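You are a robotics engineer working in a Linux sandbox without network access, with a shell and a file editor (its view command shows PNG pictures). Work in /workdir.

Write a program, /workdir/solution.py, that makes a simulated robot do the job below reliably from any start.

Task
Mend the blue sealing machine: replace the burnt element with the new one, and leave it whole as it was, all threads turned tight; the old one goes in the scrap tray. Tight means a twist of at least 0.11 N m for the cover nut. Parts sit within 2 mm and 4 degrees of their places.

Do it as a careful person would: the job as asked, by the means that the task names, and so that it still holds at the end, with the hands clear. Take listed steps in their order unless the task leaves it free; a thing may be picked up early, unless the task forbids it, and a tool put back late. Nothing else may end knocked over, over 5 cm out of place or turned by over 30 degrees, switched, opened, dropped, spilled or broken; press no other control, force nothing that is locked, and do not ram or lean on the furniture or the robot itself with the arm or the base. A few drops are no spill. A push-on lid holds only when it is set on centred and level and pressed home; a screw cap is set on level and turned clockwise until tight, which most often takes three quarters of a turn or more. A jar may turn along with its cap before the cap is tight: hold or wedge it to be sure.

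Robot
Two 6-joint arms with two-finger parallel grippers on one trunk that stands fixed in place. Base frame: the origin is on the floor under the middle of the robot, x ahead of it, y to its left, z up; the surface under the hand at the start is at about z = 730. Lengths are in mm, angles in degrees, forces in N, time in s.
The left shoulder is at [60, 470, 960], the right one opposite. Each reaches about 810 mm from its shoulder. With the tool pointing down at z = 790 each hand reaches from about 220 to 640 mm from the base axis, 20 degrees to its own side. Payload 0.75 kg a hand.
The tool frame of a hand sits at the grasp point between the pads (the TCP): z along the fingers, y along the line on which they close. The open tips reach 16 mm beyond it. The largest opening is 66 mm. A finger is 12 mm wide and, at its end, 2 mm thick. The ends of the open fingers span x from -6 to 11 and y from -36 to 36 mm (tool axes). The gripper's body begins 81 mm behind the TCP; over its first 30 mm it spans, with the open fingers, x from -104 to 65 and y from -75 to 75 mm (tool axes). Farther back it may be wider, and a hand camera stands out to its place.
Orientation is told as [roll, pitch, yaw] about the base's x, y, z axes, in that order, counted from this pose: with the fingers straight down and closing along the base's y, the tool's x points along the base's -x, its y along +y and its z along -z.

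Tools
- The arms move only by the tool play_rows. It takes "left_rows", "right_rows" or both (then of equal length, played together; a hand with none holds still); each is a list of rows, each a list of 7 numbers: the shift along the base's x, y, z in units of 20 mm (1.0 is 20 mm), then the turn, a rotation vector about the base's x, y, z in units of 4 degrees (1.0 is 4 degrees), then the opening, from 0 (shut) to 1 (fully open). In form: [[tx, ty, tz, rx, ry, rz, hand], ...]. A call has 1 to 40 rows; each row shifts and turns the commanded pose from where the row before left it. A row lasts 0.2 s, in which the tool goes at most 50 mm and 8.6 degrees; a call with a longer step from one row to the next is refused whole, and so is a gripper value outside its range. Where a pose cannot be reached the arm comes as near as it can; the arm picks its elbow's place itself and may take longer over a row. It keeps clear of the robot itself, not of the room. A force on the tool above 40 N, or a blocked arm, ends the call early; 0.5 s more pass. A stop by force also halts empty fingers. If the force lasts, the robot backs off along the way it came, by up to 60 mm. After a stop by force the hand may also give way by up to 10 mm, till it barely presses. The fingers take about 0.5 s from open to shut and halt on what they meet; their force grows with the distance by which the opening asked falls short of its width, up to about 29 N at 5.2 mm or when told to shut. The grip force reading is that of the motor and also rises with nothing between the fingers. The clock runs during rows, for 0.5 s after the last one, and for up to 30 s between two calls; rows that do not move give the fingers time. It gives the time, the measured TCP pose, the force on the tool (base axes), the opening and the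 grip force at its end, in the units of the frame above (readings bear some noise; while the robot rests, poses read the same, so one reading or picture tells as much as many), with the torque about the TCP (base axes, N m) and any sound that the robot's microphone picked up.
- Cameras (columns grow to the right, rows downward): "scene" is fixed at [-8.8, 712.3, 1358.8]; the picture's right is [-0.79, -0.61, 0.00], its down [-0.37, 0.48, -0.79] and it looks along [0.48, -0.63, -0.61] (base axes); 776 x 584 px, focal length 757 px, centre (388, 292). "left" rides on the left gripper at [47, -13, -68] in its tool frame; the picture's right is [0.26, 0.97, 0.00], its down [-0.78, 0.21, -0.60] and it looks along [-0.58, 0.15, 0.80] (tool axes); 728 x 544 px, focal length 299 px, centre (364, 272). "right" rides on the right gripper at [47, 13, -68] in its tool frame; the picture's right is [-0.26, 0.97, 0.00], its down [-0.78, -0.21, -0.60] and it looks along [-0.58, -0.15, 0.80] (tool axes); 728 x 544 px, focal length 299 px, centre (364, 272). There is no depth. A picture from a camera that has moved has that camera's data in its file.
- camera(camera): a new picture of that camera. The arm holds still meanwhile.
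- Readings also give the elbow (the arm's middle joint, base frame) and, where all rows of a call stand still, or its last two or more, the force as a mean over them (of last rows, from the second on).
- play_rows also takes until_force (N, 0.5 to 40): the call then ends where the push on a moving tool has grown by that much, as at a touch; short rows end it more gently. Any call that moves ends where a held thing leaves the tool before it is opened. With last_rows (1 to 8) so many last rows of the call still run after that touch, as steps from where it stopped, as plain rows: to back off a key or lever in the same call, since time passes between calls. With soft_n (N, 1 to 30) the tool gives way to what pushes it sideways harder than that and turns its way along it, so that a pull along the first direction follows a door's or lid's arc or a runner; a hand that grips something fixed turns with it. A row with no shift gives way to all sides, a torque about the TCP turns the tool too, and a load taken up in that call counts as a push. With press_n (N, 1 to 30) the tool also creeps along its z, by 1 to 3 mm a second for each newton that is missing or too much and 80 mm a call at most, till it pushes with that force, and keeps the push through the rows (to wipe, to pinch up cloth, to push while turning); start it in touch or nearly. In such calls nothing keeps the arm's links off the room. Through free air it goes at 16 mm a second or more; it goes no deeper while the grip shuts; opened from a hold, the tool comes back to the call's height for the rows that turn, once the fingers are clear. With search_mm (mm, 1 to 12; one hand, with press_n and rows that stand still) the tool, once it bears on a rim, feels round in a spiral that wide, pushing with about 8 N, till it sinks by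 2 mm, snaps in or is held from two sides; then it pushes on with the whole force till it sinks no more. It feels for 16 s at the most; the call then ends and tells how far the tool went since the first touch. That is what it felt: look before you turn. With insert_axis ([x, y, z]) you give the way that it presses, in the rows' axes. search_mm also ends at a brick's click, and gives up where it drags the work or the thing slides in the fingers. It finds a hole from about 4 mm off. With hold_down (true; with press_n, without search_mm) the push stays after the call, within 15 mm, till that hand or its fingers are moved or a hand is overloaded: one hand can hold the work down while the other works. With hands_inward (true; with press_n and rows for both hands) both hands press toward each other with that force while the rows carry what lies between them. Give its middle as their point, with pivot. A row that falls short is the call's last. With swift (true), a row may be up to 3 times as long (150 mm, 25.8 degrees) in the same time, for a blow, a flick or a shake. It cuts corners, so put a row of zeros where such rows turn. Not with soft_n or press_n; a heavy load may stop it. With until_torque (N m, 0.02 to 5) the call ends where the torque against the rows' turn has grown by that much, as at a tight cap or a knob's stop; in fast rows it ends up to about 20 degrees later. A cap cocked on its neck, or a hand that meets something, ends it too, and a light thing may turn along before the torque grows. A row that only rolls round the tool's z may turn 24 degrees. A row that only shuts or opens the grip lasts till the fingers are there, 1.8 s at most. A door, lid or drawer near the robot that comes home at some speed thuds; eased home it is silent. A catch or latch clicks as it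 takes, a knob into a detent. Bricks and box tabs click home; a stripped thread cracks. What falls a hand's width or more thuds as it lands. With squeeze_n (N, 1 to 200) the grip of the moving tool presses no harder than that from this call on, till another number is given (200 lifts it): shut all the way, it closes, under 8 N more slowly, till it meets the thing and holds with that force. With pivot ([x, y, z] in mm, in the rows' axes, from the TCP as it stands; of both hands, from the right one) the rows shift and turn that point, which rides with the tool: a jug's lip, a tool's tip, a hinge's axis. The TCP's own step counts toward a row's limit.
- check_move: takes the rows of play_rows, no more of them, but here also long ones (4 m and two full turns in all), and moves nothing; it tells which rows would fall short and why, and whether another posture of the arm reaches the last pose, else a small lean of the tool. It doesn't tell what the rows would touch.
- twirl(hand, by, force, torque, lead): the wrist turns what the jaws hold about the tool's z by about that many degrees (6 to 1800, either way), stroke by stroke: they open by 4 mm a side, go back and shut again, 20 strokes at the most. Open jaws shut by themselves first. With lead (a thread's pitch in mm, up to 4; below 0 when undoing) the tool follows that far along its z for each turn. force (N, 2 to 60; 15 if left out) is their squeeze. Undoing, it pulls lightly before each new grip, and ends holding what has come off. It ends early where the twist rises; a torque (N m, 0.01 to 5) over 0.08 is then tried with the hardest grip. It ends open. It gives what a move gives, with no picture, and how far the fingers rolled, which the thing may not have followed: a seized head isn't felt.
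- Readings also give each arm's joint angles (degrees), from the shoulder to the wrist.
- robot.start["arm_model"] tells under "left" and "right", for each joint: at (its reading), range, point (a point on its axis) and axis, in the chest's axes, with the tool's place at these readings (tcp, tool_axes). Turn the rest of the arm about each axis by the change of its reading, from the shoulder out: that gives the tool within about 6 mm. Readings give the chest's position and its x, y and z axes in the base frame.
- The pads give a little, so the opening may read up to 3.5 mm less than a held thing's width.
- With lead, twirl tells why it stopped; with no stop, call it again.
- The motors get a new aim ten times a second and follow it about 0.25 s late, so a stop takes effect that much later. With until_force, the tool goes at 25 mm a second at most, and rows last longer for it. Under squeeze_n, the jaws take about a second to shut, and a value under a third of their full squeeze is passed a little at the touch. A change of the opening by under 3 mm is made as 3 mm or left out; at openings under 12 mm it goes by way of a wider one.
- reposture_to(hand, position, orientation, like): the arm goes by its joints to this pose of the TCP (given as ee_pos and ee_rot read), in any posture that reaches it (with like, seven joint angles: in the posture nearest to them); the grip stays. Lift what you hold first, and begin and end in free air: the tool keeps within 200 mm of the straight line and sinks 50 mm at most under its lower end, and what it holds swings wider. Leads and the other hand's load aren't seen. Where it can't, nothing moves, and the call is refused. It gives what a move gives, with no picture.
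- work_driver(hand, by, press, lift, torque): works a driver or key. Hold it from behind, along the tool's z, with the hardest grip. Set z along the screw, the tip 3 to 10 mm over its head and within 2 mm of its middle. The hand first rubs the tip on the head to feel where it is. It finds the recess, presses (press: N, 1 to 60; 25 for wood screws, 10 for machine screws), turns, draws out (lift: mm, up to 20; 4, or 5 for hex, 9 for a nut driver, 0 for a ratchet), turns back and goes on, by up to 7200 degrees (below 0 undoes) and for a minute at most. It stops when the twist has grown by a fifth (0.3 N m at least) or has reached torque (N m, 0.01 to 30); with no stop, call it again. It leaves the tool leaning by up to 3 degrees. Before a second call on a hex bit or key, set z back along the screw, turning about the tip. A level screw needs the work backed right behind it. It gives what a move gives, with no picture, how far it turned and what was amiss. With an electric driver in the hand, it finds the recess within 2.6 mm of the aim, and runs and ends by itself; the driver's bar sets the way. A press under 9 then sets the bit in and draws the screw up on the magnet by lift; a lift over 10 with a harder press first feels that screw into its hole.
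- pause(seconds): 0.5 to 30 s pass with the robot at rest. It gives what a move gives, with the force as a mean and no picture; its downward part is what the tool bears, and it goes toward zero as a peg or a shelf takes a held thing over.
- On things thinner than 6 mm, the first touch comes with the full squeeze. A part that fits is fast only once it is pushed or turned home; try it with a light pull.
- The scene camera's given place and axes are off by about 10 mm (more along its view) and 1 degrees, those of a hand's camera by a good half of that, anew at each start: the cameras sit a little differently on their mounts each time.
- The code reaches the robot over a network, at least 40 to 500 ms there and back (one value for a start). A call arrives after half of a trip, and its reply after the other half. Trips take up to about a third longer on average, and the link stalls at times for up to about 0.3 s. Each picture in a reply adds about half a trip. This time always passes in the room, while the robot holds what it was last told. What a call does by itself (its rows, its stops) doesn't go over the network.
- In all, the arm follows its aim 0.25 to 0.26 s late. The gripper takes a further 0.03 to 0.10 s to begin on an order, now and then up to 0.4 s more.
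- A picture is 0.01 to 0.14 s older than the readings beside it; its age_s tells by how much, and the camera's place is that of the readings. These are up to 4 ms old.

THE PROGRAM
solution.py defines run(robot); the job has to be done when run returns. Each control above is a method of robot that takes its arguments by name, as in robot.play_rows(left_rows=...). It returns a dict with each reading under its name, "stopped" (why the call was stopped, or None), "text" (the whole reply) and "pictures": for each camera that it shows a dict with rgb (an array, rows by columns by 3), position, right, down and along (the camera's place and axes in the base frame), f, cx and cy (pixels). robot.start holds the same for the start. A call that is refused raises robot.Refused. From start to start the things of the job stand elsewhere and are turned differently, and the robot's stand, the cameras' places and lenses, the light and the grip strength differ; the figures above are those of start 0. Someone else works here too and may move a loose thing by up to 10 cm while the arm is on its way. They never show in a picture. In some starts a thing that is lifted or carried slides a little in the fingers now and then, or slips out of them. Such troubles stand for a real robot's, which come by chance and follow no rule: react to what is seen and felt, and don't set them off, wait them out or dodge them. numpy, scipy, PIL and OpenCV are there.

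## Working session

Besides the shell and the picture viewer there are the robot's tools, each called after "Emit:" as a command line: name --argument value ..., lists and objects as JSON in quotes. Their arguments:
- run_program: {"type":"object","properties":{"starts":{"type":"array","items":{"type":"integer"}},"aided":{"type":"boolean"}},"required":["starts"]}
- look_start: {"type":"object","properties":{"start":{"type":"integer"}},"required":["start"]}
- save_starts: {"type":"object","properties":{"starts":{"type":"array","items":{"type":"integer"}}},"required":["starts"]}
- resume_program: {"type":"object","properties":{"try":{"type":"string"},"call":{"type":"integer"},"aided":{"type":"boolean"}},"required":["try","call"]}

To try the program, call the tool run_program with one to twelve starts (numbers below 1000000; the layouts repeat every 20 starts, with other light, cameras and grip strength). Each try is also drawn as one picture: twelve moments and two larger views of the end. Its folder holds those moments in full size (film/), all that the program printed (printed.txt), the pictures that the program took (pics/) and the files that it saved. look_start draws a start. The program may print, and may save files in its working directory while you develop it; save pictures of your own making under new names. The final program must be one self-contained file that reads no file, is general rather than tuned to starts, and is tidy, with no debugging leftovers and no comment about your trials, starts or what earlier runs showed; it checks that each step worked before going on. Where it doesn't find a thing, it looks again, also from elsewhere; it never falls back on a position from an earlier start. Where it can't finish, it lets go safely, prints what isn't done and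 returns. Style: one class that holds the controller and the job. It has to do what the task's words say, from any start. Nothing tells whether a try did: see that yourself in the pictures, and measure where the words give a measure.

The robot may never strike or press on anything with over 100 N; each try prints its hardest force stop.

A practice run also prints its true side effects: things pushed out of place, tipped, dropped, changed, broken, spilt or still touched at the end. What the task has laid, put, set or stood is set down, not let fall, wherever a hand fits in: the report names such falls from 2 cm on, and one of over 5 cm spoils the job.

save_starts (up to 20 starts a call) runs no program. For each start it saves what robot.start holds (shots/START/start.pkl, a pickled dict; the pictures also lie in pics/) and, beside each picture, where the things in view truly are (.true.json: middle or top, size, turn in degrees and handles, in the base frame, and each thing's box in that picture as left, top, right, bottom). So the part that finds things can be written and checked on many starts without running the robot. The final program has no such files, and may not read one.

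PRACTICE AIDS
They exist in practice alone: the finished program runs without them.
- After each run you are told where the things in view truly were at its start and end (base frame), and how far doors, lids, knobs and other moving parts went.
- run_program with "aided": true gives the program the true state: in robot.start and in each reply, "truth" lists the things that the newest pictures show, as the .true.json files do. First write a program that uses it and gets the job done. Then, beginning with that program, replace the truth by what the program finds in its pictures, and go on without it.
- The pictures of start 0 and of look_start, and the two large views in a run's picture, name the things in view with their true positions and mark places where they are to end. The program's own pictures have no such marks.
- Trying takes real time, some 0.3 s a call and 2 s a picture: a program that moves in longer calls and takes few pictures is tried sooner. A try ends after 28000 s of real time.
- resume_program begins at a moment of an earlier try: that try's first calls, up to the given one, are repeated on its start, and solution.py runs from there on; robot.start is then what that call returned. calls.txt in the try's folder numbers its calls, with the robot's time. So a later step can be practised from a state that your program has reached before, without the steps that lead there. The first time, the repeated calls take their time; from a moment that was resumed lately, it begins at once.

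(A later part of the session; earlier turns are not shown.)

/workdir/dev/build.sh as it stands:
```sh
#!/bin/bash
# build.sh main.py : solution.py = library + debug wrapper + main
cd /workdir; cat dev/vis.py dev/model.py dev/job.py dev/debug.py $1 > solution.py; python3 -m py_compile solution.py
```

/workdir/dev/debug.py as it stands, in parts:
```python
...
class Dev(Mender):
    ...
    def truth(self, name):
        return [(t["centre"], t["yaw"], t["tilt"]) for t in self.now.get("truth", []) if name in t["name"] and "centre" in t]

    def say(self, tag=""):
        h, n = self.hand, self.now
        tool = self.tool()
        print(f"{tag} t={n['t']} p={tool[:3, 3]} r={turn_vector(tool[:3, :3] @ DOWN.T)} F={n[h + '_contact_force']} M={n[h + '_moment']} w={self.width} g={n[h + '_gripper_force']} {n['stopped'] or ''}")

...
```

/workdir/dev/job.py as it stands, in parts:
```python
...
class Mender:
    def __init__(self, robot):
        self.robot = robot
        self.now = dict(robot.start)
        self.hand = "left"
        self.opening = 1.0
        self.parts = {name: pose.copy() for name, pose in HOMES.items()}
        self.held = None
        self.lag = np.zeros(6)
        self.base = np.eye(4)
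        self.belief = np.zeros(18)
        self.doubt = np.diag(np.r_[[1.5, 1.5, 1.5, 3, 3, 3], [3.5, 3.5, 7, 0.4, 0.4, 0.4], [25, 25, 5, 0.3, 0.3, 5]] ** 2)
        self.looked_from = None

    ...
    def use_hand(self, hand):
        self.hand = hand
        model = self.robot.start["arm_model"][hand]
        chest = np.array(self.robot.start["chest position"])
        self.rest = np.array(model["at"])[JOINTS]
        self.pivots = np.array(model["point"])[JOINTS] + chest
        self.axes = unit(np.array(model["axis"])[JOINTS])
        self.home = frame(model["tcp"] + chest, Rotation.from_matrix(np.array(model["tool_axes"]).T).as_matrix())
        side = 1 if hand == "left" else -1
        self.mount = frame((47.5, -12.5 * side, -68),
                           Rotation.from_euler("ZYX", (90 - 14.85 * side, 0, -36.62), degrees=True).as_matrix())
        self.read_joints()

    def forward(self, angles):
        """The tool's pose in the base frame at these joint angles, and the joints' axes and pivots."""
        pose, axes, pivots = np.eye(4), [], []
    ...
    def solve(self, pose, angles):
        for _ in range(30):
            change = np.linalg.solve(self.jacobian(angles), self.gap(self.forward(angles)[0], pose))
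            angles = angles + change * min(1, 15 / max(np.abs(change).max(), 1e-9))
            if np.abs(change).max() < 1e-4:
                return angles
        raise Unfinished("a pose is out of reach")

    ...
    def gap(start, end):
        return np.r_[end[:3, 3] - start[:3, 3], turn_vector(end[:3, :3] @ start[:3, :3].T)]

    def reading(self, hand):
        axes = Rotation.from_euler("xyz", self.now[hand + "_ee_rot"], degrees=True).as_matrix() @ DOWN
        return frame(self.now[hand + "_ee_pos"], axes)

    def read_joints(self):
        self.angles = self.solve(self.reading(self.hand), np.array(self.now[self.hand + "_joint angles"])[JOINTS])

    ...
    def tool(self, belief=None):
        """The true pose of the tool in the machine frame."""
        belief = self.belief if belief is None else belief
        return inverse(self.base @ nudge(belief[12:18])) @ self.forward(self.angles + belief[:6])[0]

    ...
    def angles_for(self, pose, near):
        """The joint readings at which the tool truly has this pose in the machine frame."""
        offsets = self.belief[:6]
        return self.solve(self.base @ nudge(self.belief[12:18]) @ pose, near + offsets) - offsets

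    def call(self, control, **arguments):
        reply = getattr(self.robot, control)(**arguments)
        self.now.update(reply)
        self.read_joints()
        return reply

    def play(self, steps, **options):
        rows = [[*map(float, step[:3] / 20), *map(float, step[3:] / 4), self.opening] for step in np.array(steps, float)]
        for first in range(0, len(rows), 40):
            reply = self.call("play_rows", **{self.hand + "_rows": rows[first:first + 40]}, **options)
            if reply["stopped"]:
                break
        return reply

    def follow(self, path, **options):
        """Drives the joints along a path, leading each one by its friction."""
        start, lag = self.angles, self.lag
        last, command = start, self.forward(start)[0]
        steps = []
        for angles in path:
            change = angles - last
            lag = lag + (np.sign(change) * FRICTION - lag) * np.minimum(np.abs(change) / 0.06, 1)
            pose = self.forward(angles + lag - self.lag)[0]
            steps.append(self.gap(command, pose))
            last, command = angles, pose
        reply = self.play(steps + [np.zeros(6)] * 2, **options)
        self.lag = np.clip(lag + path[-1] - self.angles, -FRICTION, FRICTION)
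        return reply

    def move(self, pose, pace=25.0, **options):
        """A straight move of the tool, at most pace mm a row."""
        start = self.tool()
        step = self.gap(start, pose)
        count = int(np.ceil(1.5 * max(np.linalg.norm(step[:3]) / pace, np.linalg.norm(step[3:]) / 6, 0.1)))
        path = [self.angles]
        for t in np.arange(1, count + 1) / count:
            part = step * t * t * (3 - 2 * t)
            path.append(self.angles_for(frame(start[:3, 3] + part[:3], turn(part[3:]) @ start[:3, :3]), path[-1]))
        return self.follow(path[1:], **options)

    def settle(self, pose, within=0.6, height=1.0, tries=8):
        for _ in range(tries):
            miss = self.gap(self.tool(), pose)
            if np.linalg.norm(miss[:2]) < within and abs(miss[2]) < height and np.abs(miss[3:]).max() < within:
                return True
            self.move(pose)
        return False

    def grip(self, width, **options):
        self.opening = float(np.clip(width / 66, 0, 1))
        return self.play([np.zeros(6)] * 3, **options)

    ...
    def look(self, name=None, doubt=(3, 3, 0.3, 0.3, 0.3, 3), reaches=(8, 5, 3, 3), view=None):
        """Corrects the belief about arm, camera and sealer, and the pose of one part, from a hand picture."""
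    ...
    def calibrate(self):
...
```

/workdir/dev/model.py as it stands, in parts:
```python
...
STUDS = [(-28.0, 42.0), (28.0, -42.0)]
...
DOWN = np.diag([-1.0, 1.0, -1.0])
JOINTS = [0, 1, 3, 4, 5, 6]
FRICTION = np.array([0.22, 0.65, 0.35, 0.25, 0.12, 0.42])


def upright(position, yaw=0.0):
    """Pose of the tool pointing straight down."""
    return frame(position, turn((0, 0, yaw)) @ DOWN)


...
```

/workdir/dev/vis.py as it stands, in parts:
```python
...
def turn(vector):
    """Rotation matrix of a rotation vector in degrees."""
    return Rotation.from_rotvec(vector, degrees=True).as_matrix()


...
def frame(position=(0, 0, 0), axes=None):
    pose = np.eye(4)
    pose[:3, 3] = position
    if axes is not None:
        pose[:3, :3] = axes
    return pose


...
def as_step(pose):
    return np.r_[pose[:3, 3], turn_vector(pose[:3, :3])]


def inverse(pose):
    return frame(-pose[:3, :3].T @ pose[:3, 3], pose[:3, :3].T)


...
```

View /workdir/start0/pics/000_scene.png

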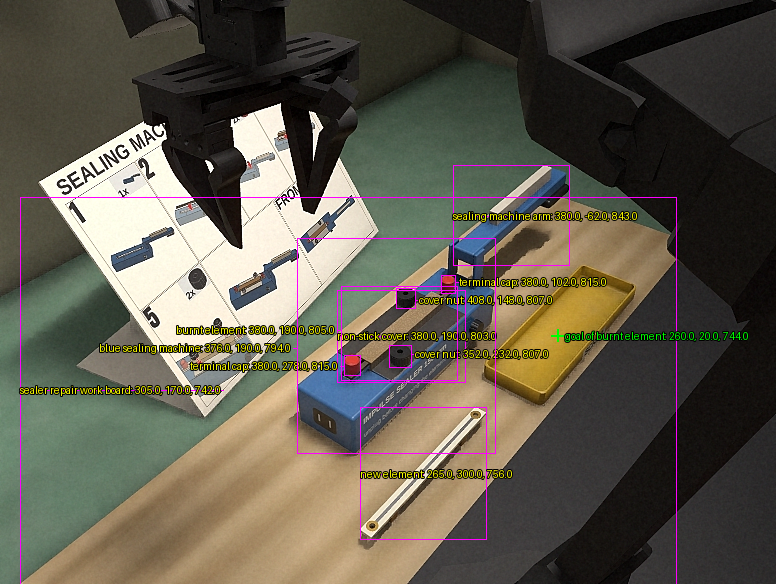

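```bash
cd /workdir; ls runs/005_start0 runs/006_start0 | head -120; cat shots/0/pics/000_scene.true.json | head -150; cat dev/tools.py dev/mont.py dev/crop.py
```

```text
runs/005_start0:
calls.txt
film
film.png
look001.jpg
look001.pkl
look002.jpg
look002.pkl
look003.jpg
look003.pkl
look004.jpg
look004.pkl
look005.jpg
look005.pkl
look006.jpg
look006.pkl
look007.jpg
look007.pkl
look008.jpg
look008.pkl
look009.jpg
look009.pkl
pics
printed.txt
solution.py

runs/006_start0:
calls.txt
film
film.png
pics
printed.txt
solution.py
{"time_s": 0.0, "things": [{"name": "new element", "centre": [265.0, 300.0, 756.0], "size": [196.0, 14.0, 4.0], "yaw": -90.0, "tilt": 0, "foot_top_z": [754.0, 758.0], "box": [360, 407, 486, 539]}, {"name": "non-stick cover", "centre": [380.0, 190.0, 803.0], "size": [140.0, 76.0, 13.0], "yaw": -90.0, "tilt": 0, "foot_top_z": [797.0, 810.0], "box": [337, 290, 465, 382]}, {"name": "terminal cap", "centre": [380.0, 278.0, 815.0], "size": [16.0, 16.0, 15.0], "yaw": -90.0, "tilt": 0, "foot_top_z": [807.0, 822.0], "box": [344, 355, 360, 375]}, {"name": "terminal cap", "centre": [380.0, 102.0, 815.0], "size": [16.0, 16.0, 15.0], "yaw": -90.0, "tilt": 0, "foot_top_z": [807.0, 822.0], "box": [441, 275, 455, 293]}, {"name": "cover nut", "centre": [352.0, 232.0, 807.0], "size": [22.0, 22.0, 16.0], "yaw": -90.0, "tilt": 0, "foot_top_z": [799.0, 815.0], "box": [389, 345, 411, 367]}, {"name": "cover nut", "centre": [408.0, 148.0, 807.0], "size": [22.0, 22.0, 16.0], "yaw": -90.0, "tilt": 0, "foot_top_z": [799.0, 815.0], "box": [396, 288, 415, 308]}, {"name": "burnt element", "centre": [380.0, 190.0, 805.0], "size": [196.0, 14.0, 4.0], "yaw": -90.0, "tilt": 0, "foot_top_z": [803.0, 807.0], "box": [341, 286, 457, 380]}, {"name": "scrap tray", "top": [260.0, 20.0, 744.0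], "size": [240.0, 70.0], "yaw": -90.0}, {"name": "blue sealing machine", "centre": [376.0, 190.0, 794.0], "size": [270.0, 89.0, 108.0], "yaw": -90.0, "tilt": 0, "foot_top_z": [740.0, 848.0], "box": [297, 238, 495, 453]}, {"name": "sealer repair work board", "centre": [305.0, 170.0, 742.0], "size": [900.0, 360.0, 24.0], "yaw": -90.0, "tilt": 0, "foot_top_z": [730.0, 754.0], "box": [20, 197, 676, 584]}, {"name": "sealing machine arm", "centre": [380.0, -62.0, 843.0], "moves": "turns", "axis": [1.0, 0.0, 0.0], "pivot": [380.0, 64.0, 838.0], "now": 178.0, "shut_open": [0.0, 178.0], "box": [453, 165, 569, 265]}]}import sys,pickle,json,glob
sys.path.insert(0,'/workdir/dev')
from vis import *
from PIL import Image
np.set_printoptions(precision=2,suppress=True,linewidth=200)
R0=np.diag([-1.,1.,-1.])
def rpy(r): return Rotation.from_euler('xyz',r,degrees=True).as_matrix()@R0
def mkview(c,reading=None,h=None):
    v={'rgb':c['rgb'].astype(np.float32),'f':c['f'],'centre':np.array([c['cx'],c['cy']])-0.5,'size':np.array(c['rgb'].shape[1::-1]),
       'pose':frame(c['position'],Rotation.from_matrix(np.array([c['right'],c['down'],c['along']]).T).as_matrix())}
    if reading is not None:
        v['tool']=frame(reading[h+'_ee_pos'],rpy(reading[h+'_ee_rot'])); v['width']=reading[h+'_width']; v['q']=np.array(reading[h+'_joint angles'])[[0,1,3,4,5,6]]; v['hand']=h
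    return v
def views(run):
    L=pickle.load(open(f'/workdir/runs/{run}/log.pkl','rb')); out=[]
    for n,k,o in L:
        if n!='camera': l=o; continue
        h=k['camera']; out.append(mkview(o['pictures'][h],l if h!='scene' else None,h))
    return out
def draw(v,scene,sc=2,crop=None,edges=0):
    im=cv2.resize(v['rgb'],None,fx=sc,fy=sc,interpolation=cv2.INTER_CUBIC).clip(0,255).astype(np.uint8)
    for sh,T in scene:
        _,px,n,w=outline(v,sh,T,scene)
        for p in px: cv2.circle(im,tuple(np.rint(((p+.5)*sc-.5)*16).astype(int)),12,(0,255,0) if sh['colour'] else (255,255,0),-1,cv2.LINE_AA,4)
        if edges and sh['colour'] and len(px):
            o,c=find_edges(v,px,n,sh['colour'],edges)
            for p in (px+n*o[:,None])[c>.3]: cv2.circle(im,tuple(np.rint(((p+.5)*sc-.5)*16).astype(int)),10,(255,0,255),-1,cv2.LINE_AA,4)
    if crop: im=im[int(crop[1]*sc):int(crop[3]*sc),int(crop[0]*sc):int(crop[2]*sc)]
    return im
def save(ims,cols=1,f='/tmp/a.png'):
    h=max(i.shape[0] for i in ims);w=max(i.shape[1] for i in ims)
    W=np.zeros((h*((len(ims)+cols-1)//cols),w*cols,3),np.uint8)
    for j,i in enumerate(ims): W[j//cols*h:j//cols*h+i.shape[0],j%cols*w:j%cols*w+i.shape[1]]=i
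    Image.fromarray(W).save(f)
def fit1(v,shapes,T,others=(),sig=(10,10,10,4,4,4),reaches=(24,16,10,6,4,3,3),about=None):
    """T: cam<-body. perturb in the camera frame"""
    T0=T.copy(); x=np.zeros(6); sig=np.array(sig,float)
    P=lambda x: nudge(x)@T0
    for reach in reaches:
        T=P(x); scene=[(s,T) for s in shapes]+list(others); D=[]
        for s in shapes:
            if not s['colour']: continue
            b,px,n,w=outline(v,s,T,scene)
            if not len(b): continue
            o,c=find_edges(v,px,n,s['colour'],reach); D.append((b,px+n*o[:,None],n,w*c))
        b,t,n,w=[np.concatenate(a) for a in zip(*D)]
        res=lambda x:((project(v,apply(P(x),b))-t)*n).sum(1)
        for it in range(4):
            r=res(x); J=np.array([(res(x+e*1e-3)-r)/1e-3 for e in np.eye(6)]).T
            sc=max(.7,reach/3); ww=w/(1+(r/sc)**2)**1.5/sc
            H=J.T@(J*ww[:,None])+np.diag(sig**-2); x=x-np.linalg.solve(H,J.T@(ww*r)+x/sig**2)
    r=res(x); good=abs(r)<1
    return P(x),dict(rms=np.sqrt((w*r*r*good).sum()/(w*good).sum()),inl=(w*good).sum()/w.sum(),n=w.sum(),sd=np.sqrt(np.diag(np.linalg.inv(H))))
def coarse(v,shapes,T,others=(),span=10,cols=('blue','red')):
    scene=[(s,T) for s in shapes]+list(others)
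    maps={c:cv2.GaussianBlur(shade(v['rgb'],c),(0,0),3) for c in cols}
    D=[(s['colour'],)+outline(v,s,T,scene) for s in shapes if s['colour'] in cols]
    g=np.arange(-span,span+.1,1.); G=np.array([[a,b,c] for a in g for b in g for c in (-6,-3,0,3,6)]); Rs=turn(G); score=np.zeros(len(G))
    for c,b,px,n,w in D:
        if not len(b): continue
        k=slice(None,None,3)
        for sg in (1,-1):
            p=project(v,np.einsum('gij,nj->gni',Rs,rays(v,px[k]-sg*5*n[k]))).astype(np.float32)
            score+=sg*cv2.remap(maps[c],p,None,cv2.INTER_LINEAR,borderMode=cv2.BORDER_REPLICATE)@w[k]*(2 if c=='red' else 1)
    return frame(axes=Rs[score.argmax()])@T
import sys
from PIL import Image
# usage: mont.py out cols scale files...
out,cols,sc=sys.argv[1],int(sys.argv[2]),float(sys.argv[3]); fs=sys.argv[4:]
ims=[Image.open(f).convert('RGB') for f in fs]
w=int(max(i.width for i in ims)*sc);h=int(max(i.height for i in ims)*sc)
W=Image.new('RGB',(w*cols,h*((len(ims)+cols-1)//cols)))
for j,i in enumerate(ims): W.paste(i.resize((int(i.width*sc),int(i.height*sc)),Image.LANCZOS),((j%cols)*w,(j//cols)*h))
W.save(out)
import sys
from PIL import Image
# crop.py out scale file x0 y0 x1 y1 [file x0 y0 x1 y1 ...]
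out,sc=sys.argv[1],float(sys.argv[2]);a=sys.argv[3:];ims=[]
for i in range(0,len(a),5):
    im=Image.open(a[i]).convert('RGB').crop(tuple(map(int,a[i+1:i+5])));ims.append(im.resize((int(im.width*sc),int(im.height*sc)),Image.BICUBIC))
W=Image.new('RGB',(sum(i.width for i in ims),max(i.height for i in ims)));x=0
for i in ims: W.paste(i,(x,0));x+=i.width
W.save(out)
```

```bash
cd /workdir; python3 - <<'E'
import re
s=open('dev/job.py').read()
s=s.replace('''        self.read_joints()

    def forward''','''        self.read_joints()
        self.aim, self.lag = self.angles + SAG, np.zeros(6)

    def forward''')
a=s.index('    def follow('); b=s.index('    def move(')
s=s[:a]+'''    def follow(self, path, rest=2, **options):
        """Drives the joints along a path, leading each one by its friction."""
        bias, lag = self.aim - self.angles - self.lag, self.lag
        last, command = self.angles, self.forward(self.aim)[0]
        steps = []
        for angles in path:
            change = angles - last
            lag = lag + (np.sign(change) * FRICTION - lag) * np.minimum(np.abs(change) / 0.06, 1)
            self.aim = angles + bias + lag
            pose = self.forward(self.aim)[0]
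            steps.append(self.gap(command, pose))
            last, command = angles, pose
        reply = self.play(steps + [np.zeros(6)] * rest, **options)
        self.lag = np.clip(lag + path[-1] - self.angles, -FRICTION, FRICTION)
        return reply

    def steer(self, aims, rest=1, **options):
        """Commands these joint angles as they are."""
        poses = [self.forward(aim)[0] for aim in [self.aim, *aims]]
        bias, self.aim = self.aim - self.angles - self.lag, aims[-1]
        reply = self.play([self.gap(a, b) for a, b in zip(poses, poses[1:])] + [np.zeros(6)] * rest, **options)
        self.lag = np.clip(self.aim - self.angles - bias, -FRICTION, FRICTION)
        return reply

    def roll(self, by, pace=22.0, **options):
        """Turns the wrist alone; above 0 is clockwise from above."""
        count = int(np.ceil(abs(by) / pace))
        return self.steer([self.aim + WRIST * by * (k + 1) / count for k in range(count)], **options)

    def anchor(self, pose):
        """Goes to a pose of the readings' frame and learns the exact command there."""
        angles = Rotation.from_matrix(pose[:3, :3] @ DOWN.T).as_euler("xyz", degrees=True)
        self.call("reposture_to", hand=self.hand, position=pose[:3, 3].tolist(), orientation=angles.tolist(),
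                  like=self.now[self.hand + "_joint angles"])
        self.aim = self.solve(pose, self.angles)
        self.lag = np.clip(self.aim - self.angles - SAG, -FRICTION, FRICTION)

    def loosen(self, shift=3.0, twist=1.5):
        """Allows for the sealer having slid since the last look."""
        self.doubt = self.doubt + np.diag(np.r_[np.zeros(12), shift, shift, 0, 0, 0, twist] ** 2)

'''+s[b:]
s=s.replace('''        self.lag = np.zeros(6)
        self.move(upright((10, 0, 210)), 30)
''','''        self.anchor(frame(self.reading(hand)[:3, 3] + (0, 0, 10), DOWN))
        self.move(upright((10, 0, 210)), 30)
''')
open('dev/job.py','w').write(s)
s=open('dev/model.py').read()
s=s.replace('''FRICTION = np.array([0.22, 0.65, 0.35, 0.25, 0.12, 0.42])
''','''FRICTION = np.array([0.22, 0.65, 0.35, 0.25, 0.12, 0.42])
SAG = np.array([0.0, -1.2, 0.4, 0.0, -0.95, 0.0])
STIFFNESS = np.array([43.0, 265.0, 250.0, 10.0, 37.0, 10.4])
WRIST = np.eye(6)[5]
''')
open('dev/model.py','w').write(s)
E
cat > dev/m1.py <<'E'
def run(robot):
    m=Dev(robot); m.verbose=False
    m.calibrate(); m.say('cal')
    print(m.angles, m.aim-m.angles)
    x,y=STUDS[0]
    def at(z,q6):
        q=m.angles_for(upright((x,y,z),0),m.angles*(1-WRIST))
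        p=upright((x,y,z),q6-q[5])
        return p
    def nut():
        m.loosen(1,.5); m.look()
        print('   truth',[t for t in m.truth('cover nut')][:1],m.truth('blue seal'),m.belief[12:])
    m.opening=40/66
    m.move(at(110,0)); m.look(); m.say('above')
    q=m.angles[5]; m.roll(40); m.say('rolled40')
    m.move(at(100,-150)); m.look(); m.say('above'); print(m.angles)
    z=84
    for k in range(15):
        m.settle(at(z+8,-150)); m.settle(at(z,-150),tries=4); m.say(f'{k} down')
        m.grip(0,squeeze_n=200); m.say('  grip')
        m.move(frame((0,0,1))@m.tool())
        m.roll(300); m.say('  turned')
        z+=1
        m.grip(32); m.move(at(z+8,150)); nut()
        m.roll(-300)
E
dev/build.sh dev/m1.py
```

```text
(no output)
```

Emit:
run_program --starts '[0]' --aided true

```text
start 0: the program crashed; ended at 56 s after 33 calls; force stops 0; side effects: none; picture: runs/007_start0/film.png
truly, at the start (base frame, mm): new element middle [265.0, 300.0, 756.0], turned -90.0 degrees; non-stick cover middle [380.0, 190.0, 803.0], turned -90.0 degrees; terminal cap middle [380.0, 278.0, 815.0], turned -90.0 degrees; terminal cap middle [380.0, 102.0, 815.0], turned -90.0 degrees; cover nut middle [352.0, 232.0, 807.0], turned -90.0 degrees; cover nut middle [408.0, 148.0, 807.0], turned -90.0 degrees; burnt element middle [380.0, 190.0, 805.0], turned -90.0 degrees; scrap tray top [260.0, 20.0, 744.0], turned -90.0 degrees; blue sealing machine middle [376.0, 190.0, 794.0], turned -90.0 degrees; sealer repair work board middle [305.0, 170.0, 742.0], turned -90.0 degrees; sealing machine arm middle [380.0, -62.0, 843.0], turned to 178.0 degrees (shut 0.0, open 178.0)
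truly, at the end (base frame, mm): new element middle [265.0, 300.0, 756.0], turned -90.0 degrees; non-stick cover middle [380.0, 190.0, 803.0], turned -90.0 degrees; terminal cap middle [380.0, 278.0, 815.0], turned -90.0 degrees; cover nut middle [352.0, 232.0, 807.0], turned -90.0 degrees; burnt element middle [380.0, 190.0, 805.0], turned -90.0 degrees; blue sealing machine middle [376.0, 190.0, 794.0], turned -90.0 degrees; sealer repair work board middle [305.0, 170.0, 742.0], turned -90.0 degrees; scrap tray middle [260.0, 20.0, 751.0], turned -90.0 degrees; sealing machine arm middle [380.0, -62.0, 843.0], turned to 178.0 degrees (shut 0.0, open 178.0); sealer repair leaflet middle [647.0, 193.0, 863.0], turned -79.0 degrees
truly, parts that move: sealing machine arm turns from 0 (shut) to 178 (open) degrees: 178 at the start, 178 to 178 on the way, 178 at the end
cal t=29.6 p=[ -0.54   0.7  129.94] r=[ -0.37  -0.   -30.1 ] F=[-5.9, 5.4, 2.0] M=[-0.07, -0.12, -0.11] w=65.9 g=0.1 
[ 39.71  19.71 100.68   5.5   57.03  10.31] [ 0.26 -0.25 -1.11  0.01  0.25  0.55]
above t=31.9 p=[-26.58  41.72 109.99] r=[  0.14  -0.45 -39.16] F=[4.4, -5.8, -2.2] M=[-0.04, -0.01, 0.13] w=40.0 g=0.1 
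rolled40 t=33.4 p=[-27.37  43.23 109.44] r=[ 0.12 -0.39  0.53] F=[2.9, -2.2, -3.2] M=[-0.03, 0.05, -0.06] w=40.0 g=0.2 
above t=42.1 p=[-26.53  42.96 101.11] r=[  0.73   1.75 138.61] F=[1.4, -0.1, 2.3] M=[0.03, 0.06, -0.08] w=40.0 g=0.1 
[ 36.98  15.66 113.88   6.84  48.3  175.48]
Traceback (most recent call last):
  File "solution.py", line 590, in run
    m.settle(at(z+8,-150)); m.settle(at(z,-150),tries=4); m.say(f'{k} down')
                            ~~~~~~~~^^^^^^^^^^^^^^^^^^^^
  File "solution.py", line 462, in settle
    self.move(pose)
    ~~~~~~~~~^^^^^^
  File "solution.py", line 455, in move
    return self.follow(path[1:], **options)
           ~~~~~~~~~~~^^^^^^^^^^^^^^^^^^^^^
  File "solution.py", line 417, in follow
    reply = self.play(steps + [np.zeros(6)] * rest, **options)
  File "solution.py", line 400, in play
    reply = self.call("play_rows", **{self.hand + "_rows": rows[first:first + 40]}, **options)
  File "solution.py", line 392, in call
    reply = getattr(self.robot, control)(**arguments)
Refused: row 1 steps farther than a row can; nothing moved
```

```bash
cd /workdir; cut -c1-260 runs/007_start0/calls.txt | head -40; cut -c1-200 runs/006_start0/printed.txt | head -12
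```

```text
1 0.1 s camera
2 2.0 s play_rows
3 2.9 s reposture_to
4 6.7 s play_rows
5 6.9 s camera
6 9.1 s play_rows
7 9.2 s camera
8 14.7 s play_rows
9 14.8 s camera
10 20.1 s play_rows
11 20.3 s camera
12 25.6 s play_rows
13 25.7 s camera
14 29.6 s play_rows
15 29.8 s camera
16 31.9 s play_rows
17 32.0 s camera
18 33.4 s play_rows
19 40.5 s play_rows
20 42.1 s play_rows
21 42.3 s camera
22 43.5 s play_rows
23 44.5 s play_rows
24 45.6 s play_rows
25 46.7 s play_rows
26 47.7 s play_rows
27 49.1 s play_rows
28 50.1 s play_rows
29 51.2 s play_rows
30 52.2 s play_rows
31 53.5 s play_rows
32 55.7 s play_rows
1.5 [375.7, 194.2, 922.7] [1.1, 1.3, -0.4] 
[ 0.05 -0.47 -0.79 -0.01 -0.44  0.47]
[[   0.08    0.07    0.05    0.03    0.03    0.07    0.06    0.06    0.06    0.05    0.05    0.05    0.01    0.03]
 [  -0.54   -0.6    -0.63   -0.65   -0.61   -0.64   -0.63   -0.66   -0.66   -0.67   -0.67   -0.7    -0.69   -0.7 ]
 [  -0.7    -0.63   -0.58   -0.5    -0.58   -0.53   -0.54   -0.5    -0.5    -0.48   -0.5    -0.45   -0.47   -0.46]
 [  -0.12   -0.05    0.03   -0.03   -0.05   -0.14   -0.1    -0.09   -0.18   -0.07   -0.03    0.01    0.12   -0.04]
 [   0.04    0.04    0.03    0.05    0.09   -0.05    0.16   -0.11    0.01   -0.01    0.1    -0.05    0.05   -0.12]
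 [   0.53    0.68    0.33   -0.67   -0.35   -0.18   -0.21   -0.32   -0.47   -0.22    0.46    0.44    0.17    0.65]
 [  81.12  121.12  161.12  121.12   81.12   41.12    1.12  -38.88  -78.88 -118.88  -78.88  -38.88    1.12   41.12]]
stair 0 [-0.01 -0.    0.01  0.01  0.01  0.01  0.01  0.19  0.11  0.08  0.11  0.18  0.09  0.15  0.1   0.02 -0.    0.21  0.02  0.18  0.05  0.24  0.15  0.13  0.13]
stair 1 [-0.08 -0.01 -0.04  0.01 -0.01 -0.05  0.01 -0.05  0.05 -0.    0.01  0.02 -0.01  0.09 -0.01  0.03  0.19  0.08  0.35 -0.03  0.1   0.08  0.1   0.33  0.06]
stair 2 [-0.06 -0.02 -0.01  0.14  0.01  0.16  0.28  0.05  0.02  0.01 -0.01  0.03  0.24  0.05  0.27  0.1   0.12 -0.03  0.03 -0.04 -0.03  0.09  0.28  0.05  0.27]
```

```bash
cd /workdir; cut -c1-220 runs/006_start0/printed.txt | sed -n 13,22p; echo; cut -c1-220 runs/006_start5/printed.txt | head -22; cat runs/006_start0/calls.txt | sed -n 1,3p
```

```text
stair 3 [-0.07  0.    0.    0.    0.31  0.    0.   -0.    0.24  0.   -0.   -0.    0.31  0.   -0.02  0.24  0.06  0.22  0.    0.16  0.15  0.    0.23 -0.08  0.08]
stair 4 [-0.01  0.5  -0.07 -0.01 -0.    0.12  0.    0.4   0.01  0.02  0.    0.26  0.13  0.01  0.    0.09  0.25 -0.01  0.16 -0.08  0.08  0.42  0.05 -0.01  0.29]
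stair 5 [-0.14  0.    0.02  0.01  0.05 -0.   -0.15 -0.    0.    0.1   0.   -0.    0.93 -0.07  0.    0.11  0.    0.38  0.01 -0.01 -0.    0.11  0.08  0.01 -0.01]
dither 2.5 10 [ -0.3   -1.51   0.39   0.05  -0.9   -0.15 377.18 189.77 920.78] [0.08 0.14 0.07 0.06 0.15 0.12 0.76 0.39 1.08]
Traceback (most recent call last):
  File "solution.py", line 569, in run

1.5 [378.8, 191.0, 927.1] [0.5, 0.5, -0.2] 
[-0.03 -0.35 -0.07  0.05 -0.29  0.16]
[[   0.      0.     -0.02    0.      0.02    0.03    0.03    0.      0.01    0.02    0.02    0.02    0.05    0.04]
 [  -0.55   -0.61   -0.61   -0.63   -0.65   -0.61   -0.65   -0.66   -0.68   -0.65   -0.63   -0.69   -0.69   -0.67]
 [  -0.41   -0.34   -0.36   -0.35   -0.35   -0.42   -0.39   -0.37   -0.44   -0.51   -0.55   -0.41   -0.56   -0.59]
 [  -0.06   -0.01   -0.13    0.12    0.05   -0.01   -0.21   -0.15   -0.03    0.06   -0.02   -0.15   -0.1    -0.04]
 [  -0.03   -0.15   -0.06   -0.09   -0.08   -0.03   -0.07   -0.15    0.15    0.19    0.21   -0.23   -0.16   -0.16]
 [   0.32    0.2     0.53   -0.45   -0.49   -0.36   -0.1    -0.05   -0.28   -0.3     0.33    0.76    0.38    0.26]
 [  81.14  121.14  161.14  121.14   81.14   41.14    1.14  -38.86  -78.86 -118.86  -78.86  -38.86    1.14   41.14]]
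stair 0 [-0.01  0.01 -0.04  0.01  0.08  0.11  0.07  0.14  0.09  0.14  0.2   0.06  0.12  0.09  0.14  0.11  0.01  0.13  0.09  0.28  0.1   0.    0.06  0.06  0.06]
stair 1 [-0.02 -0.02 -0.01 -0.04 -0.02 -0.   -0.02  0.02  0.02 -0.03  0.    0.1   0.28 -0.02  0.21  0.08  0.01  0.31  0.11  0.07  0.02  0.    0.34 -0.01  0.01]
stair 2 [ 0.01  0.01 -0.02  0.01  0.02  0.   -0.04  0.06  0.27  0.05  0.3   0.03  0.03 -0.01 -0.03  0.25  0.18  0.28  0.02  0.12 -0.1   0.13 -0.02  0.03  0.03]
stair 3 [-0.    0.   -0.    0.    0.    0.32 -0.    0.08 -0.    0.35  0.   -0.    0.08  0.    0.24 -0.   -0.    0.43 -0.    0.   -0.    0.4   0.   -0.   -0.08]
stair 4 [-0.3   0.   -0.02  0.13  0.    0.08  0.04  0.14  0.3   0.   -0.01  0.39 -0.01 -0.02  0.21 -0.01  0.39 -0.01 -0.    0.25 -0.01  0.1   0.01 -0.02  0.33]
stair 5 [ 0.01 -0.01  0.01  0.01  0.01  0.    0.    0.46  0.   -0.01  0.4   0.04  0.01  0.    0.01  0.    0.39 -0.   -0.   -0.01  0.33 -0.06  0.2   0.18 -0.01]
dither 2.5 10 [ -0.32  -1.5    0.42   0.03  -1.04  -0.22 376.78 189.82 921.03] [0.13 0.11 0.16 0.1  0.13 0.13 0.89 0.85 0.87]
Traceback (most recent call last):
  File "solution.py", line 569, in run
1 1.5 s reposture_to
2 2.9 s play_rows
3 4.3 s play_rows
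```

```bash
cd /workdir; python3 - <<'E'
s=open('dev/job.py').read()
a=s.index('    def move('); b=s.index('    def settle(')
s=s[:a]+'''    def move(self, pose, pace=25.0, free=True, **options):
        """A straight move of the tool, at most pace mm a row, within the wrist's range."""
        start = self.tool()
        step = self.gap(start, pose)
        twist = as_step(inverse(start) @ pose)[5]
        shares = np.linspace(0, 1, 7)[1:]
        end = self.angles
        for t in shares:
            end = self.angles_for(self.between(start, pose, t), end)
        winding = -360 * np.round(end[5] / 360)
        count = int(np.ceil(1.4 * max(np.linalg.norm(step[:3]) / pace, (np.linalg.norm(step[3:]) if not winding else abs(end[5] + winding - self.angles[5]) + 30) / 7, 0.1)))
        path, angles = [], self.angles
        for t in np.arange(1, count + 1) / count:
            share = t - np.sin(2 * np.pi * t) / (2 * np.pi) * 0.5
            angles = self.angles_for(self.between(start, pose, share), angles)
            path.append(angles + WRIST * winding * share)
        reply = self.follow(path, **options)
        if free:
            self.aim = self.angles + SAG + np.clip(self.aim - self.angles - SAG, -FRICTION - 0.2, FRICTION + 0.2)
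        return reply

    def between(self, start, end, share):
        step = self.gap(start, end) * share
        return frame(start[:3, 3] + step[:3], turn(step[3:]) @ start[:3, :3])

'''+s[b:]
s=s.replace('''        self.anchor(frame(self.reading(hand)[:3, 3] + (0, 0, 10), DOWN))
''','')
a=s.index('    def anchor('); b=s.index('    def loosen(')
s=s[:a]+s[b:]
s=s.replace("above 0 is clockwise from above","above 0 is anticlockwise from above")
open('dev/job.py','w').write(s)
s=open('dev/model.py').read()
s=s.replace("[0.0, -1.2, 0.4, 0.0, -0.95, 0.0]","[0.0, -0.68, -0.5, 0.0, 0.0, 0.0]")
open('dev/model.py','w').write(s)
E
cat > dev/m1.py <<'E'
def run(robot):
    m=Dev(robot); m.verbose=False
    m.calibrate(); m.say('cal')
    print(m.angles, m.aim-m.angles)
    x,y=STUDS[0]
    def at(z,q6):
        q=m.angles_for(upright((x,y,z),0),m.angles*(1-WRIST))
        p=upright((x,y,z),q6-q[5])
        return p
    def nut():
        m.loosen(1,.5); m.look()
        print('   truth',[t for t in m.truth('cover nut')][:1],m.truth('blue seal'),m.belief[12:])
    m.opening=40/66
    m.move(at(110,0)); m.look(); m.say('above')
    m.move(at(100,-150)); m.look(); m.say('above'); print(m.angles)
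    z=84
    for k in range(15):
        m.settle(at(z+8,-150)); m.settle(at(z,-150),tries=4); m.say(f'{k} down'); print('  lead',m.aim-m.angles)
        m.grip(0,squeeze_n=200); m.say('  grip')
        m.move(frame((0,0,1))@m.tool(),free=False)
        m.roll(300); m.say('  turned')
        z+=1
        m.grip(32); m.move(at(z+8,150)); nut()
        m.roll(-300)
E
dev/build.sh dev/m1.py
```

```text
(no output)
```

Emit:
run_program --starts '[0]' --aided true

```text
start 0: the program ran to its end; ended at 366 s after 231 calls; force stops 0; side effects: none; picture: runs/008_start0/film.png
truly, at the start (base frame, mm): new element middle [265.0, 300.0, 756.0], turned -90.0 degrees; non-stick cover middle [380.0, 190.0, 803.0], turned -90.0 degrees; terminal cap middle [380.0, 278.0, 815.0], turned -90.0 degrees; terminal cap middle [380.0, 102.0, 815.0], turned -90.0 degrees; cover nut middle [352.0, 232.0, 807.0], turned -90.0 degrees; cover nut middle [408.0, 148.0, 807.0], turned -90.0 degrees; burnt element middle [380.0, 190.0, 805.0], turned -90.0 degrees; scrap tray top [260.0, 20.0, 744.0], turned -90.0 degrees; blue sealing machine middle [376.0, 190.0, 794.0], turned -90.0 degrees; sealer repair work board middle [305.0, 170.0, 742.0], turned -90.0 degrees; sealing machine arm middle [380.0, -62.0, 843.0], turned to 178.0 degrees (shut 0.0, open 178.0)
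truly, at the end (base frame, mm): new element middle [265.0, 300.0, 756.0], turned -90.0 degrees; non-stick cover middle [364.0, 198.0, 803.0], turned -86.0 degrees; terminal cap middle [358.0, 286.0, 815.0], turned -86.0 degrees; cover nut middle [333.0, 238.0, 813.0], turned -169.0 degrees; cover nut middle [395.0, 159.0, 807.0], turned -86.0 degrees; burnt element middle [364.0, 198.0, 805.0], turned -86.0 degrees; blue sealing machine middle [360.0, 198.0, 794.0], turned -86.0 degrees; sealer repair work board middle [305.0, 170.0, 742.0], turned -90.0 degrees; scrap tray middle [260.0, 20.0, 751.0], turned -90.0 degrees; sealing machine arm middle [384.0, -53.0, 843.0], turned to 178.0 degrees (shut 0.0, open 178.0); sealer repair leaflet middle [647.0, 193.0, 863.0], turned -79.0 degrees
truly, parts that move: sealing machine arm turns from 0 (shut) to 178 (open) degrees: 178 at the start, 178 to 178 on the way, 178 at the end
.3  -0.25]
  grip t=272.0 p=[-28.14  40.8   94.18] r=[  0.07   0.12 165.32] F=[1.8, -1.7, 5.7] M=[0.11, 0.1, -0.07] w=20.4 g=28.9 
  turned t=276.9 p=[-27.38  41.73  96.64] r=[  0.04   0.32 104.87] F=[0.7, -0.4, -2.3] M=[0.0, 0.15, -0.06] w=20.4 g=28.8 
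   truth [([333.0, 238.0, 813.0], -52.0, 0)] [([360.0, 198.0, 794.0], -86.0, 0)] [ 4.28 51.3  -2.    0.04 -0.25  7.63]
11 down t=288.6 p=[-28.26  42.01  95.58] r=[  0.22  -0.07 165.33] F=[1.3, -0.6, -3.1] M=[0.0, 0.11, -0.05] w=32.3 g=0.0 
  lead [ 0.13 -1.34 -0.54 -0.42 -0.32  0.62]
  grip t=290.0 p=[-28.04  40.95  96.26] r=[ -0.07   0.1  165.32] F=[2.5, -3.1, 0.4] M=[-0.03, 0.05, 0.06] w=20.7 g=28.4 
  turned t=295.1 p=[-27.8   40.81  97.93] r=[ -0.33  -0.35 105.09] F=[1.1, -1.6, 0.4] M=[-0.15, -0.07, -0.05] w=20.7 g=28.9 
   truth [([333.0, 238.0, 813.0], -106.0, 0)] [([360.0, 198.0, 794.0], -86.0, 0)] [ 4.17 51.5  -2.14  0.04 -0.25  7.55]
12 down t=313.0 p=[-27.22  42.17  95.19] r=[  0.12  -0.23 165.32] F=[-0.6, 0.3, 1.7] M=[-0.07, 0.03, -0.04] w=31.6 g=0.2 
  lead [ 0.31 -0.42  0.02 -0.16 -0.19  0.62]
  grip t=314.4 p=[-28.49  40.36  95.44] r=[  0.15   0.07 165.12] F=[0.5, -0.4, 2.9] M=[-0.02, -0.04, 0.01] w=20.7 g=29.1 
  turned t=319.3 p=[-28.08  40.35  98.53] r=[ -0.1   -0.32 104.7 ] F=[0.2, -0.2, -2.9] M=[-0.11, -0.02, -0.1] w=20.7 g=29.0 
   truth [([333.0, 238.0, 813.0], -169.0, 0)] [([360.0, 198.0, 794.0], -86.0, 0)] [ 4.18 51.32 -2.3   0.04 -0.25  7.55]
13 down t=333.9 p=[-27.88  42.26  97.35] r=[  0.03  -0.1  165.14] F=[-3.1, 3.0, 0.3] M=[-0.05, -0.01, -0.02] w=31.6 g=0.0 
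  lead [-0.02 -0.02 -0.85 -0.25 -0.13  0.62]
  grip t=335.3 p=[-27.19  42.59  97.3 ] r=[ -0.21  -0.38 165.54] F=[-2.6, 3.6, 2.0] M=[0.0, 0.14, -0.05] w=0.0 g=22.5 
  turned t=340.2 p=[-27.41  41.97 100.85] r=[ -0.15  -0.09 104.72] F=[0.6, 0.2, -2.8] M=[0.14, 0.03, -0.17] w=0.0 g=22.6 
   truth [([333.0, 238.0, 813.0], -169.0, 0)] [([360.0, 198.0, 794.0], -86.0, 0)] [ 4.07 51.25 -2.41  0.04 -0.24  7.54]
14 down t=353.0 p=[-28.56  42.1   97.78] r=[ -0.06   0.19 165.33] F=[1.4, -2.3, -4.0] M=[0.11, 0.08, 0.06] w=32.1 g=0.1 
  lead [ 0.01 -1.27 -1.03  0.14  0.09 -0.47]
  grip t=354.9 p=[-28.31  41.76  98.15] r=[ -0.18   0.35 165.23] F=[0.7, -1.1, -4.1] M=[-0.06, -0.05, 0.13] w=0.0 g=22.6 
  turned t=359.8 p=[-27.85  40.64 101.42] r=[ -0.58   0.27 104.7 ] F=[-1.0, 0.9, -4.3] M=[-0.02, 0.01, -0.07] w=0.0 g=22.7 
   truth [([333.0, 238.0, 813.0], -169.0, 0)] [([360.0, 198.0, 794.0], -86.0, 0)] [ 4.19 51.12 -2.51  0.04 -0.24  7.51]
```

```bash
cd /workdir; cut -c1-170 runs/008_start0/printed.txt | head -62
```

```text
cal t=25.7 p=[  0.89   0.91 129.54] r=[ -0.36  -0.27 -29.96] F=[-2.8, 3.0, 0.4] M=[0.07, 0.11, -0.16] w=65.9 g=0.0 
[ 39.61  19.71 100.74   5.31  56.69  10.48] [ 0.36 -0.16 -0.88 -0.34  0.23  0.52]
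above t=28.0 p=[-28.33  41.74 109.64] r=[ -0.08  -0.4  -38.9 ] F=[5.6, -5.4, -2.9] M=[0.03, 0.13, 0.16] w=40.0 g=0.0 
above t=35.3 p=[-27.03  44.66  98.31] r=[  1.06  -0.62 171.  ] F=[0.7, 0.0, 1.6] M=[0.12, 0.06, 0.08] w=40.0 g=0.2 
[  37.74   16.13  113.79    4.82   48.37 -150.03]
0 down t=44.5 p=[-28.17  42.46  84.21] r=[  0.14  -0.05 170.79] F=[-4.8, 4.3, -1.5] M=[-0.12, -0.06, -0.04] w=40.0 g=0.0 
  lead [-0.07 -0.58 -0.66 -0.09 -0.16  0.51]
  grip t=45.9 p=[-28.12  42.67  84.34] r=[  0.09  -0.21 171.1 ] F=[-3.9, 3.8, 0.2] M=[-0.33, -0.1, -0.09] w=20.7 g=29.4 
  turned t=50.8 p=[-28.4   42.29  85.52] r=[  0.11  -0.06 110.95] F=[5.2, -3.4, -2.2] M=[0.01, 0.34, -0.11] w=20.7 g=28.9 
   truth [([352.0, 232.0, 808.0], -150.0, 0)] [([375.0, 190.0, 794.0], -90.0, 0)] [17.65 44.23 -2.31  0.09 -0.18  2.58]
1 down t=69.8 p=[-29.58  42.81  84.  ] r=[  0.57  -0.18 171.28] F=[-1.8, 2.0, 2.8] M=[0.08, -0.04, -0.02] w=31.6 g=0.0 
  lead [-0.   -0.31 -0.21  0.29 -0.12 -0.3 ]
  grip t=71.3 p=[-30.38  41.4   83.87] r=[  0.57  -0.03 171.28] F=[-1.9, 0.3, 0.7] M=[-0.2, -0.07, -0.02] w=20.7 g=29.4 
  turned t=76.2 p=[-32.84  45.13  85.13] r=[  1.61   0.11 111.34] F=[-2.5, 3.2, -2.8] M=[-0.16, 0.02, -0.07] w=20.7 g=29.1 
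   truth [([347.0, 234.0, 809.0], 146.0, 0)] [([372.0, 192.0, 794.0], -89.0, 0)] [13.19 46.41 -2.07  0.07 -0.22  3.29]
2 down t=86.7 p=[-28.3   41.89  86.8 ] r=[ -0.06   0.15 170.78] F=[-2.6, 2.4, 2.3] M=[-0.03, -0.1, -0.11] w=31.6 g=0.1 
  lead [-0.09 -0.05 -0.6   0.37  0.03 -0.02]
  grip t=88.2 p=[-28.82  40.49  86.68] r=[ -0.07   0.31 170.78] F=[-3.2, 1.3, 0.4] M=[0.02, -0.16, -0.06] w=20.4 g=29.0 
  turned t=93.1 p=[-30.06  42.56  87.73] r=[  0.58   0.31 111.04] F=[0.1, 1.4, -0.9] M=[-0.15, -0.02, -0.04] w=20.4 g=28.7 
   truth [([345.0, 235.0, 810.0], 85.0, 0)] [([369.0, 194.0, 794.0], -88.0, 0)] [10.56 47.81 -1.62  0.05 -0.22  3.67]
3 down t=113.6 p=[-26.37  41.12  88.47] r=[ -0.63   0.48 170.09] F=[-1.6, 1.3, 2.2] M=[0.06, 0.01, -0.15] w=32.3 g=0.1 
  lead [ 0.11  0.17 -0.86  0.19  0.08  0.38]
  grip t=115.0 p=[-26.89  39.69  88.55] r=[ -0.82   0.65 170.28] F=[-2.0, 1.1, 1.1] M=[-0.07, -0.16, 0.03] w=20.9 g=29.4 
  turned t=120.0 p=[-26.67  39.98  89.8 ] r=[ -0.5   -0.08 109.68] F=[0.2, 0.7, -5.5] M=[0.04, -0.19, -0.12] w=20.9 g=29.8 
   truth [([344.0, 235.0, 811.0], 24.0, 0)] [([369.0, 194.0, 794.0], -88.0, 0)] [ 9.45 48.53 -1.41  0.04 -0.23  3.25]
4 down t=134.2 p=[-27.44  41.28  88.31] r=[  0.02  -0.06 170.73] F=[-3.5, 2.3, 0.5] M=[0.11, 0.02, 0.03] w=31.8 g=0.0 
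  lead [-0.35 -0.28 -0.63  0.13 -0.05 -0.39]
  grip t=135.7 p=[-27.75  39.77  88.13] r=[  0.08   0.4  170.52] F=[-4.3, 1.0, 0.8] M=[0.0, -0.16, 0.09] w=20.6 g=29.4 
  turned t=140.5 p=[-29.36  42.08  89.55] r=[  0.84   0.15 109.9 ] F=[0.1, -0.8, -5.1] M=[0.03, 0.03, -0.18] w=20.6 g=29.2 
   truth [([342.0, 237.0, 812.0], -38.0, 0)] [([367.0, 196.0, 794.0], -88.0, 0)] [ 6.54 49.86 -1.24  0.02 -0.24  3.46]
5 down t=160.8 p=[-28.04  42.25  88.47] r=[  0.52   0.2  170.38] F=[5.4, -3.8, -2.7] M=[0.07, 0.02, 0.07] w=31.6 g=0.0 
  lead [ 0.31 -1.46  0.04 -0.01 -0.22 -0.14]
  grip t=162.3 p=[-28.87  40.35  88.64] r=[ -0.06   0.56 170.15] F=[3.9, -4.2, -0.3] M=[-0.11, -0.01, 0.13] w=20.6 g=29.2 
  turned t=167.2 p=[-35.02  42.28  89.6 ] r=[  1.54   0.54 109.13] F=[-0.8, -0.2, 0.2] M=[-0.03, 0.36, -0.1] w=20.6 g=29.3 
   truth [([333.0, 237.0, 812.0], -100.0, 0)] [([360.0, 197.0, 794.0], -85.0, 0)] [ 5.69 49.17 -1.3   0.02 -0.24  3.78]
6 down t=182.4 p=[-27.17  41.32  90.71] r=[ -0.25   0.08 169.59] F=[3.3, -3.2, -1.7] M=[0.04, -0.04, 0.08] w=31.6 g=0.1 
  lead [ 0.21 -0.92  0.01  0.45 -0.27 -0.53]
  grip t=183.8 p=[-27.78  39.62  90.64] r=[ -0.18   0.53 169.28] F=[4.9, -4.3, -1.0] M=[0.16, 0.06, 0.07] w=19.3 g=29.3 
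  turned t=188.7 p=[-31.39  36.15  91.2 ] r=[ -0.49   0.51 108.31] F=[0.8, -2.0, -5.7] M=[-0.05, 0.05, -0.11] w=19.2 g=29.2 
   truth [([333.0, 239.0, 813.0], -162.0, 0)] [([360.0, 198.0, 794.0], -86.0, 0)] [ 4.92 49.43 -1.26  0.02 -0.24  3.98]
7 down t=204.1 p=[-27.49  42.44  90.2 ] r=[ -0.22   0.11 169.18] F=[-4.2, 2.7, 1.3] M=[0.0, -0.05, 0.04] w=32.2 g=0.0 
  lead [ 0.28 -0.29 -0.88  0.35  0.29 -0.11]
  grip t=205.5 p=[-27.61  41.25  90.68] r=[ -0.22   0.25 169.19] F=[-4.2, 4.1, 0.3] M=[-0.14, -0.13, -0.02] w=20.2 g=28.9 
  turned t=210.4 p=[-29.94  37.77  92.71] r=[ -0.2    0.47 107.95] F=[1.1, -2.7, -4.6] M=[0.08, 0.06, -0.17] w=19.7 g=29.1 
   truth [([334.0, 239.0, 813.0], 129.0, 0)] [([360.0, 199.0, 794.0], -86.0, 0)] [ 3.69 47.83 -1.29  0.03 -0.25  4.45]
8 down t=224.5 p=[-28.54  41.94  91.48] r=[ -0.29  -0.04 168.46] F=[0.9, 0.9, 2.9] M=[0.05, 0.09, 0.15] w=31.8 g=0.0 
  lead [ 0.05  0.09 -0.34  0.14  0.21 -0.44]
  grip t=226.0 p=[-28.34  43.19  91.05] r=[ -0.03  -0.51 168.38] F=[-1.0, 1.9, 3.5] M=[0.0, -0.05, 0.07] w=20.7 g=28.8 
  turned t=230.8 p=[-29.15  41.47  93.79] r=[  0.1   -0.1  107.65] F=[1.0, -0.2, -3.2] M=[-0.13, -0.08, -0.05] w=20.7 g=28.8 
   truth [([333.0, 239.0, 813.0], 71.0, 0)] [([360.0, 199.0, 794.0], -86.0, 0)] [ 3.98 48.34 -1.55  0.04 -0.24  7.19]
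9 down t=252.4 p=[-27.95  40.84  94.6 ] r=[ -0.39   0.47 165.65] F=[5.1, -4.3, -2.6] M=[0.12, 0.02, -0.14] w=31.6 g=0.0 
  lead [-0.17 -1.11 -0.14  0.19 -0.09  0.33]
  grip t=254.0 p=[-27.39  42.82  94.58] r=[ -0.24   0.6  166.14] F=[3.6, -1.6, 0.2] M=[-0.04, -0.03, -0.01] w=20.4 g=29.1 
  turned t=258.9 p=[-27.75  42.44  96.19] r=[ -0.14   0.37 105.71] F=[-1.1, 0.7, -0.9] M=[0.0, -0.01, -0.11] w=20.4 g=29.5 
   truth [([333.0, 238.0, 813.0], 8.0, 0)] [([360.0, 198.0, 794.0], -86.0, 0)] [ 3.84 51.05 -1.8   0.04 -0.25  7.62]
10 down t=270.5 p=[-27.65  41.77  94.  ] r=[  0.06  -0.03 165.32] F=[0.8, -1.1, 3.3] M=[0.1, 0.05, -0.06] w=31.5 g=0.0 
  lead [-0.38 -0.18  0.    0.29 -0.3  -0.25]
  grip t=272.0 p=[-28.14  40.8   94.18] r=[  0.07   0.12 165.32] F=[1.8, -1.7, 5.7] M=[0.11, 0.1, -0.07] w=20.4 g=28.9 
  turned t=276.9 p=[-27.38  41.73  96.64] r=[  0.04   0.32 104.87] F=[0.7, -0.4, -2.3] M=[0.0, 0.15, -0.06] w=20.4 g=28.8 
   truth [([333.0, 238.0, 813.0], -52.0, 0)] [([360.0, 198.0, 794.0], -86.0, 0)] [ 4.28 51.3  -2.    0.04 -0.25  7.63]
11 down t=288.6 p=[-28.26  42.01  95.58] r=[  0.22  -0.07 165.33] F=[1.3, -0.6, -3.1] M=[0.0, 0.11, -0.05] w=32.3 g=0.0 
  lead [ 0.13 -1.34 -0.54 -0.42 -0.32  0.62]
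```

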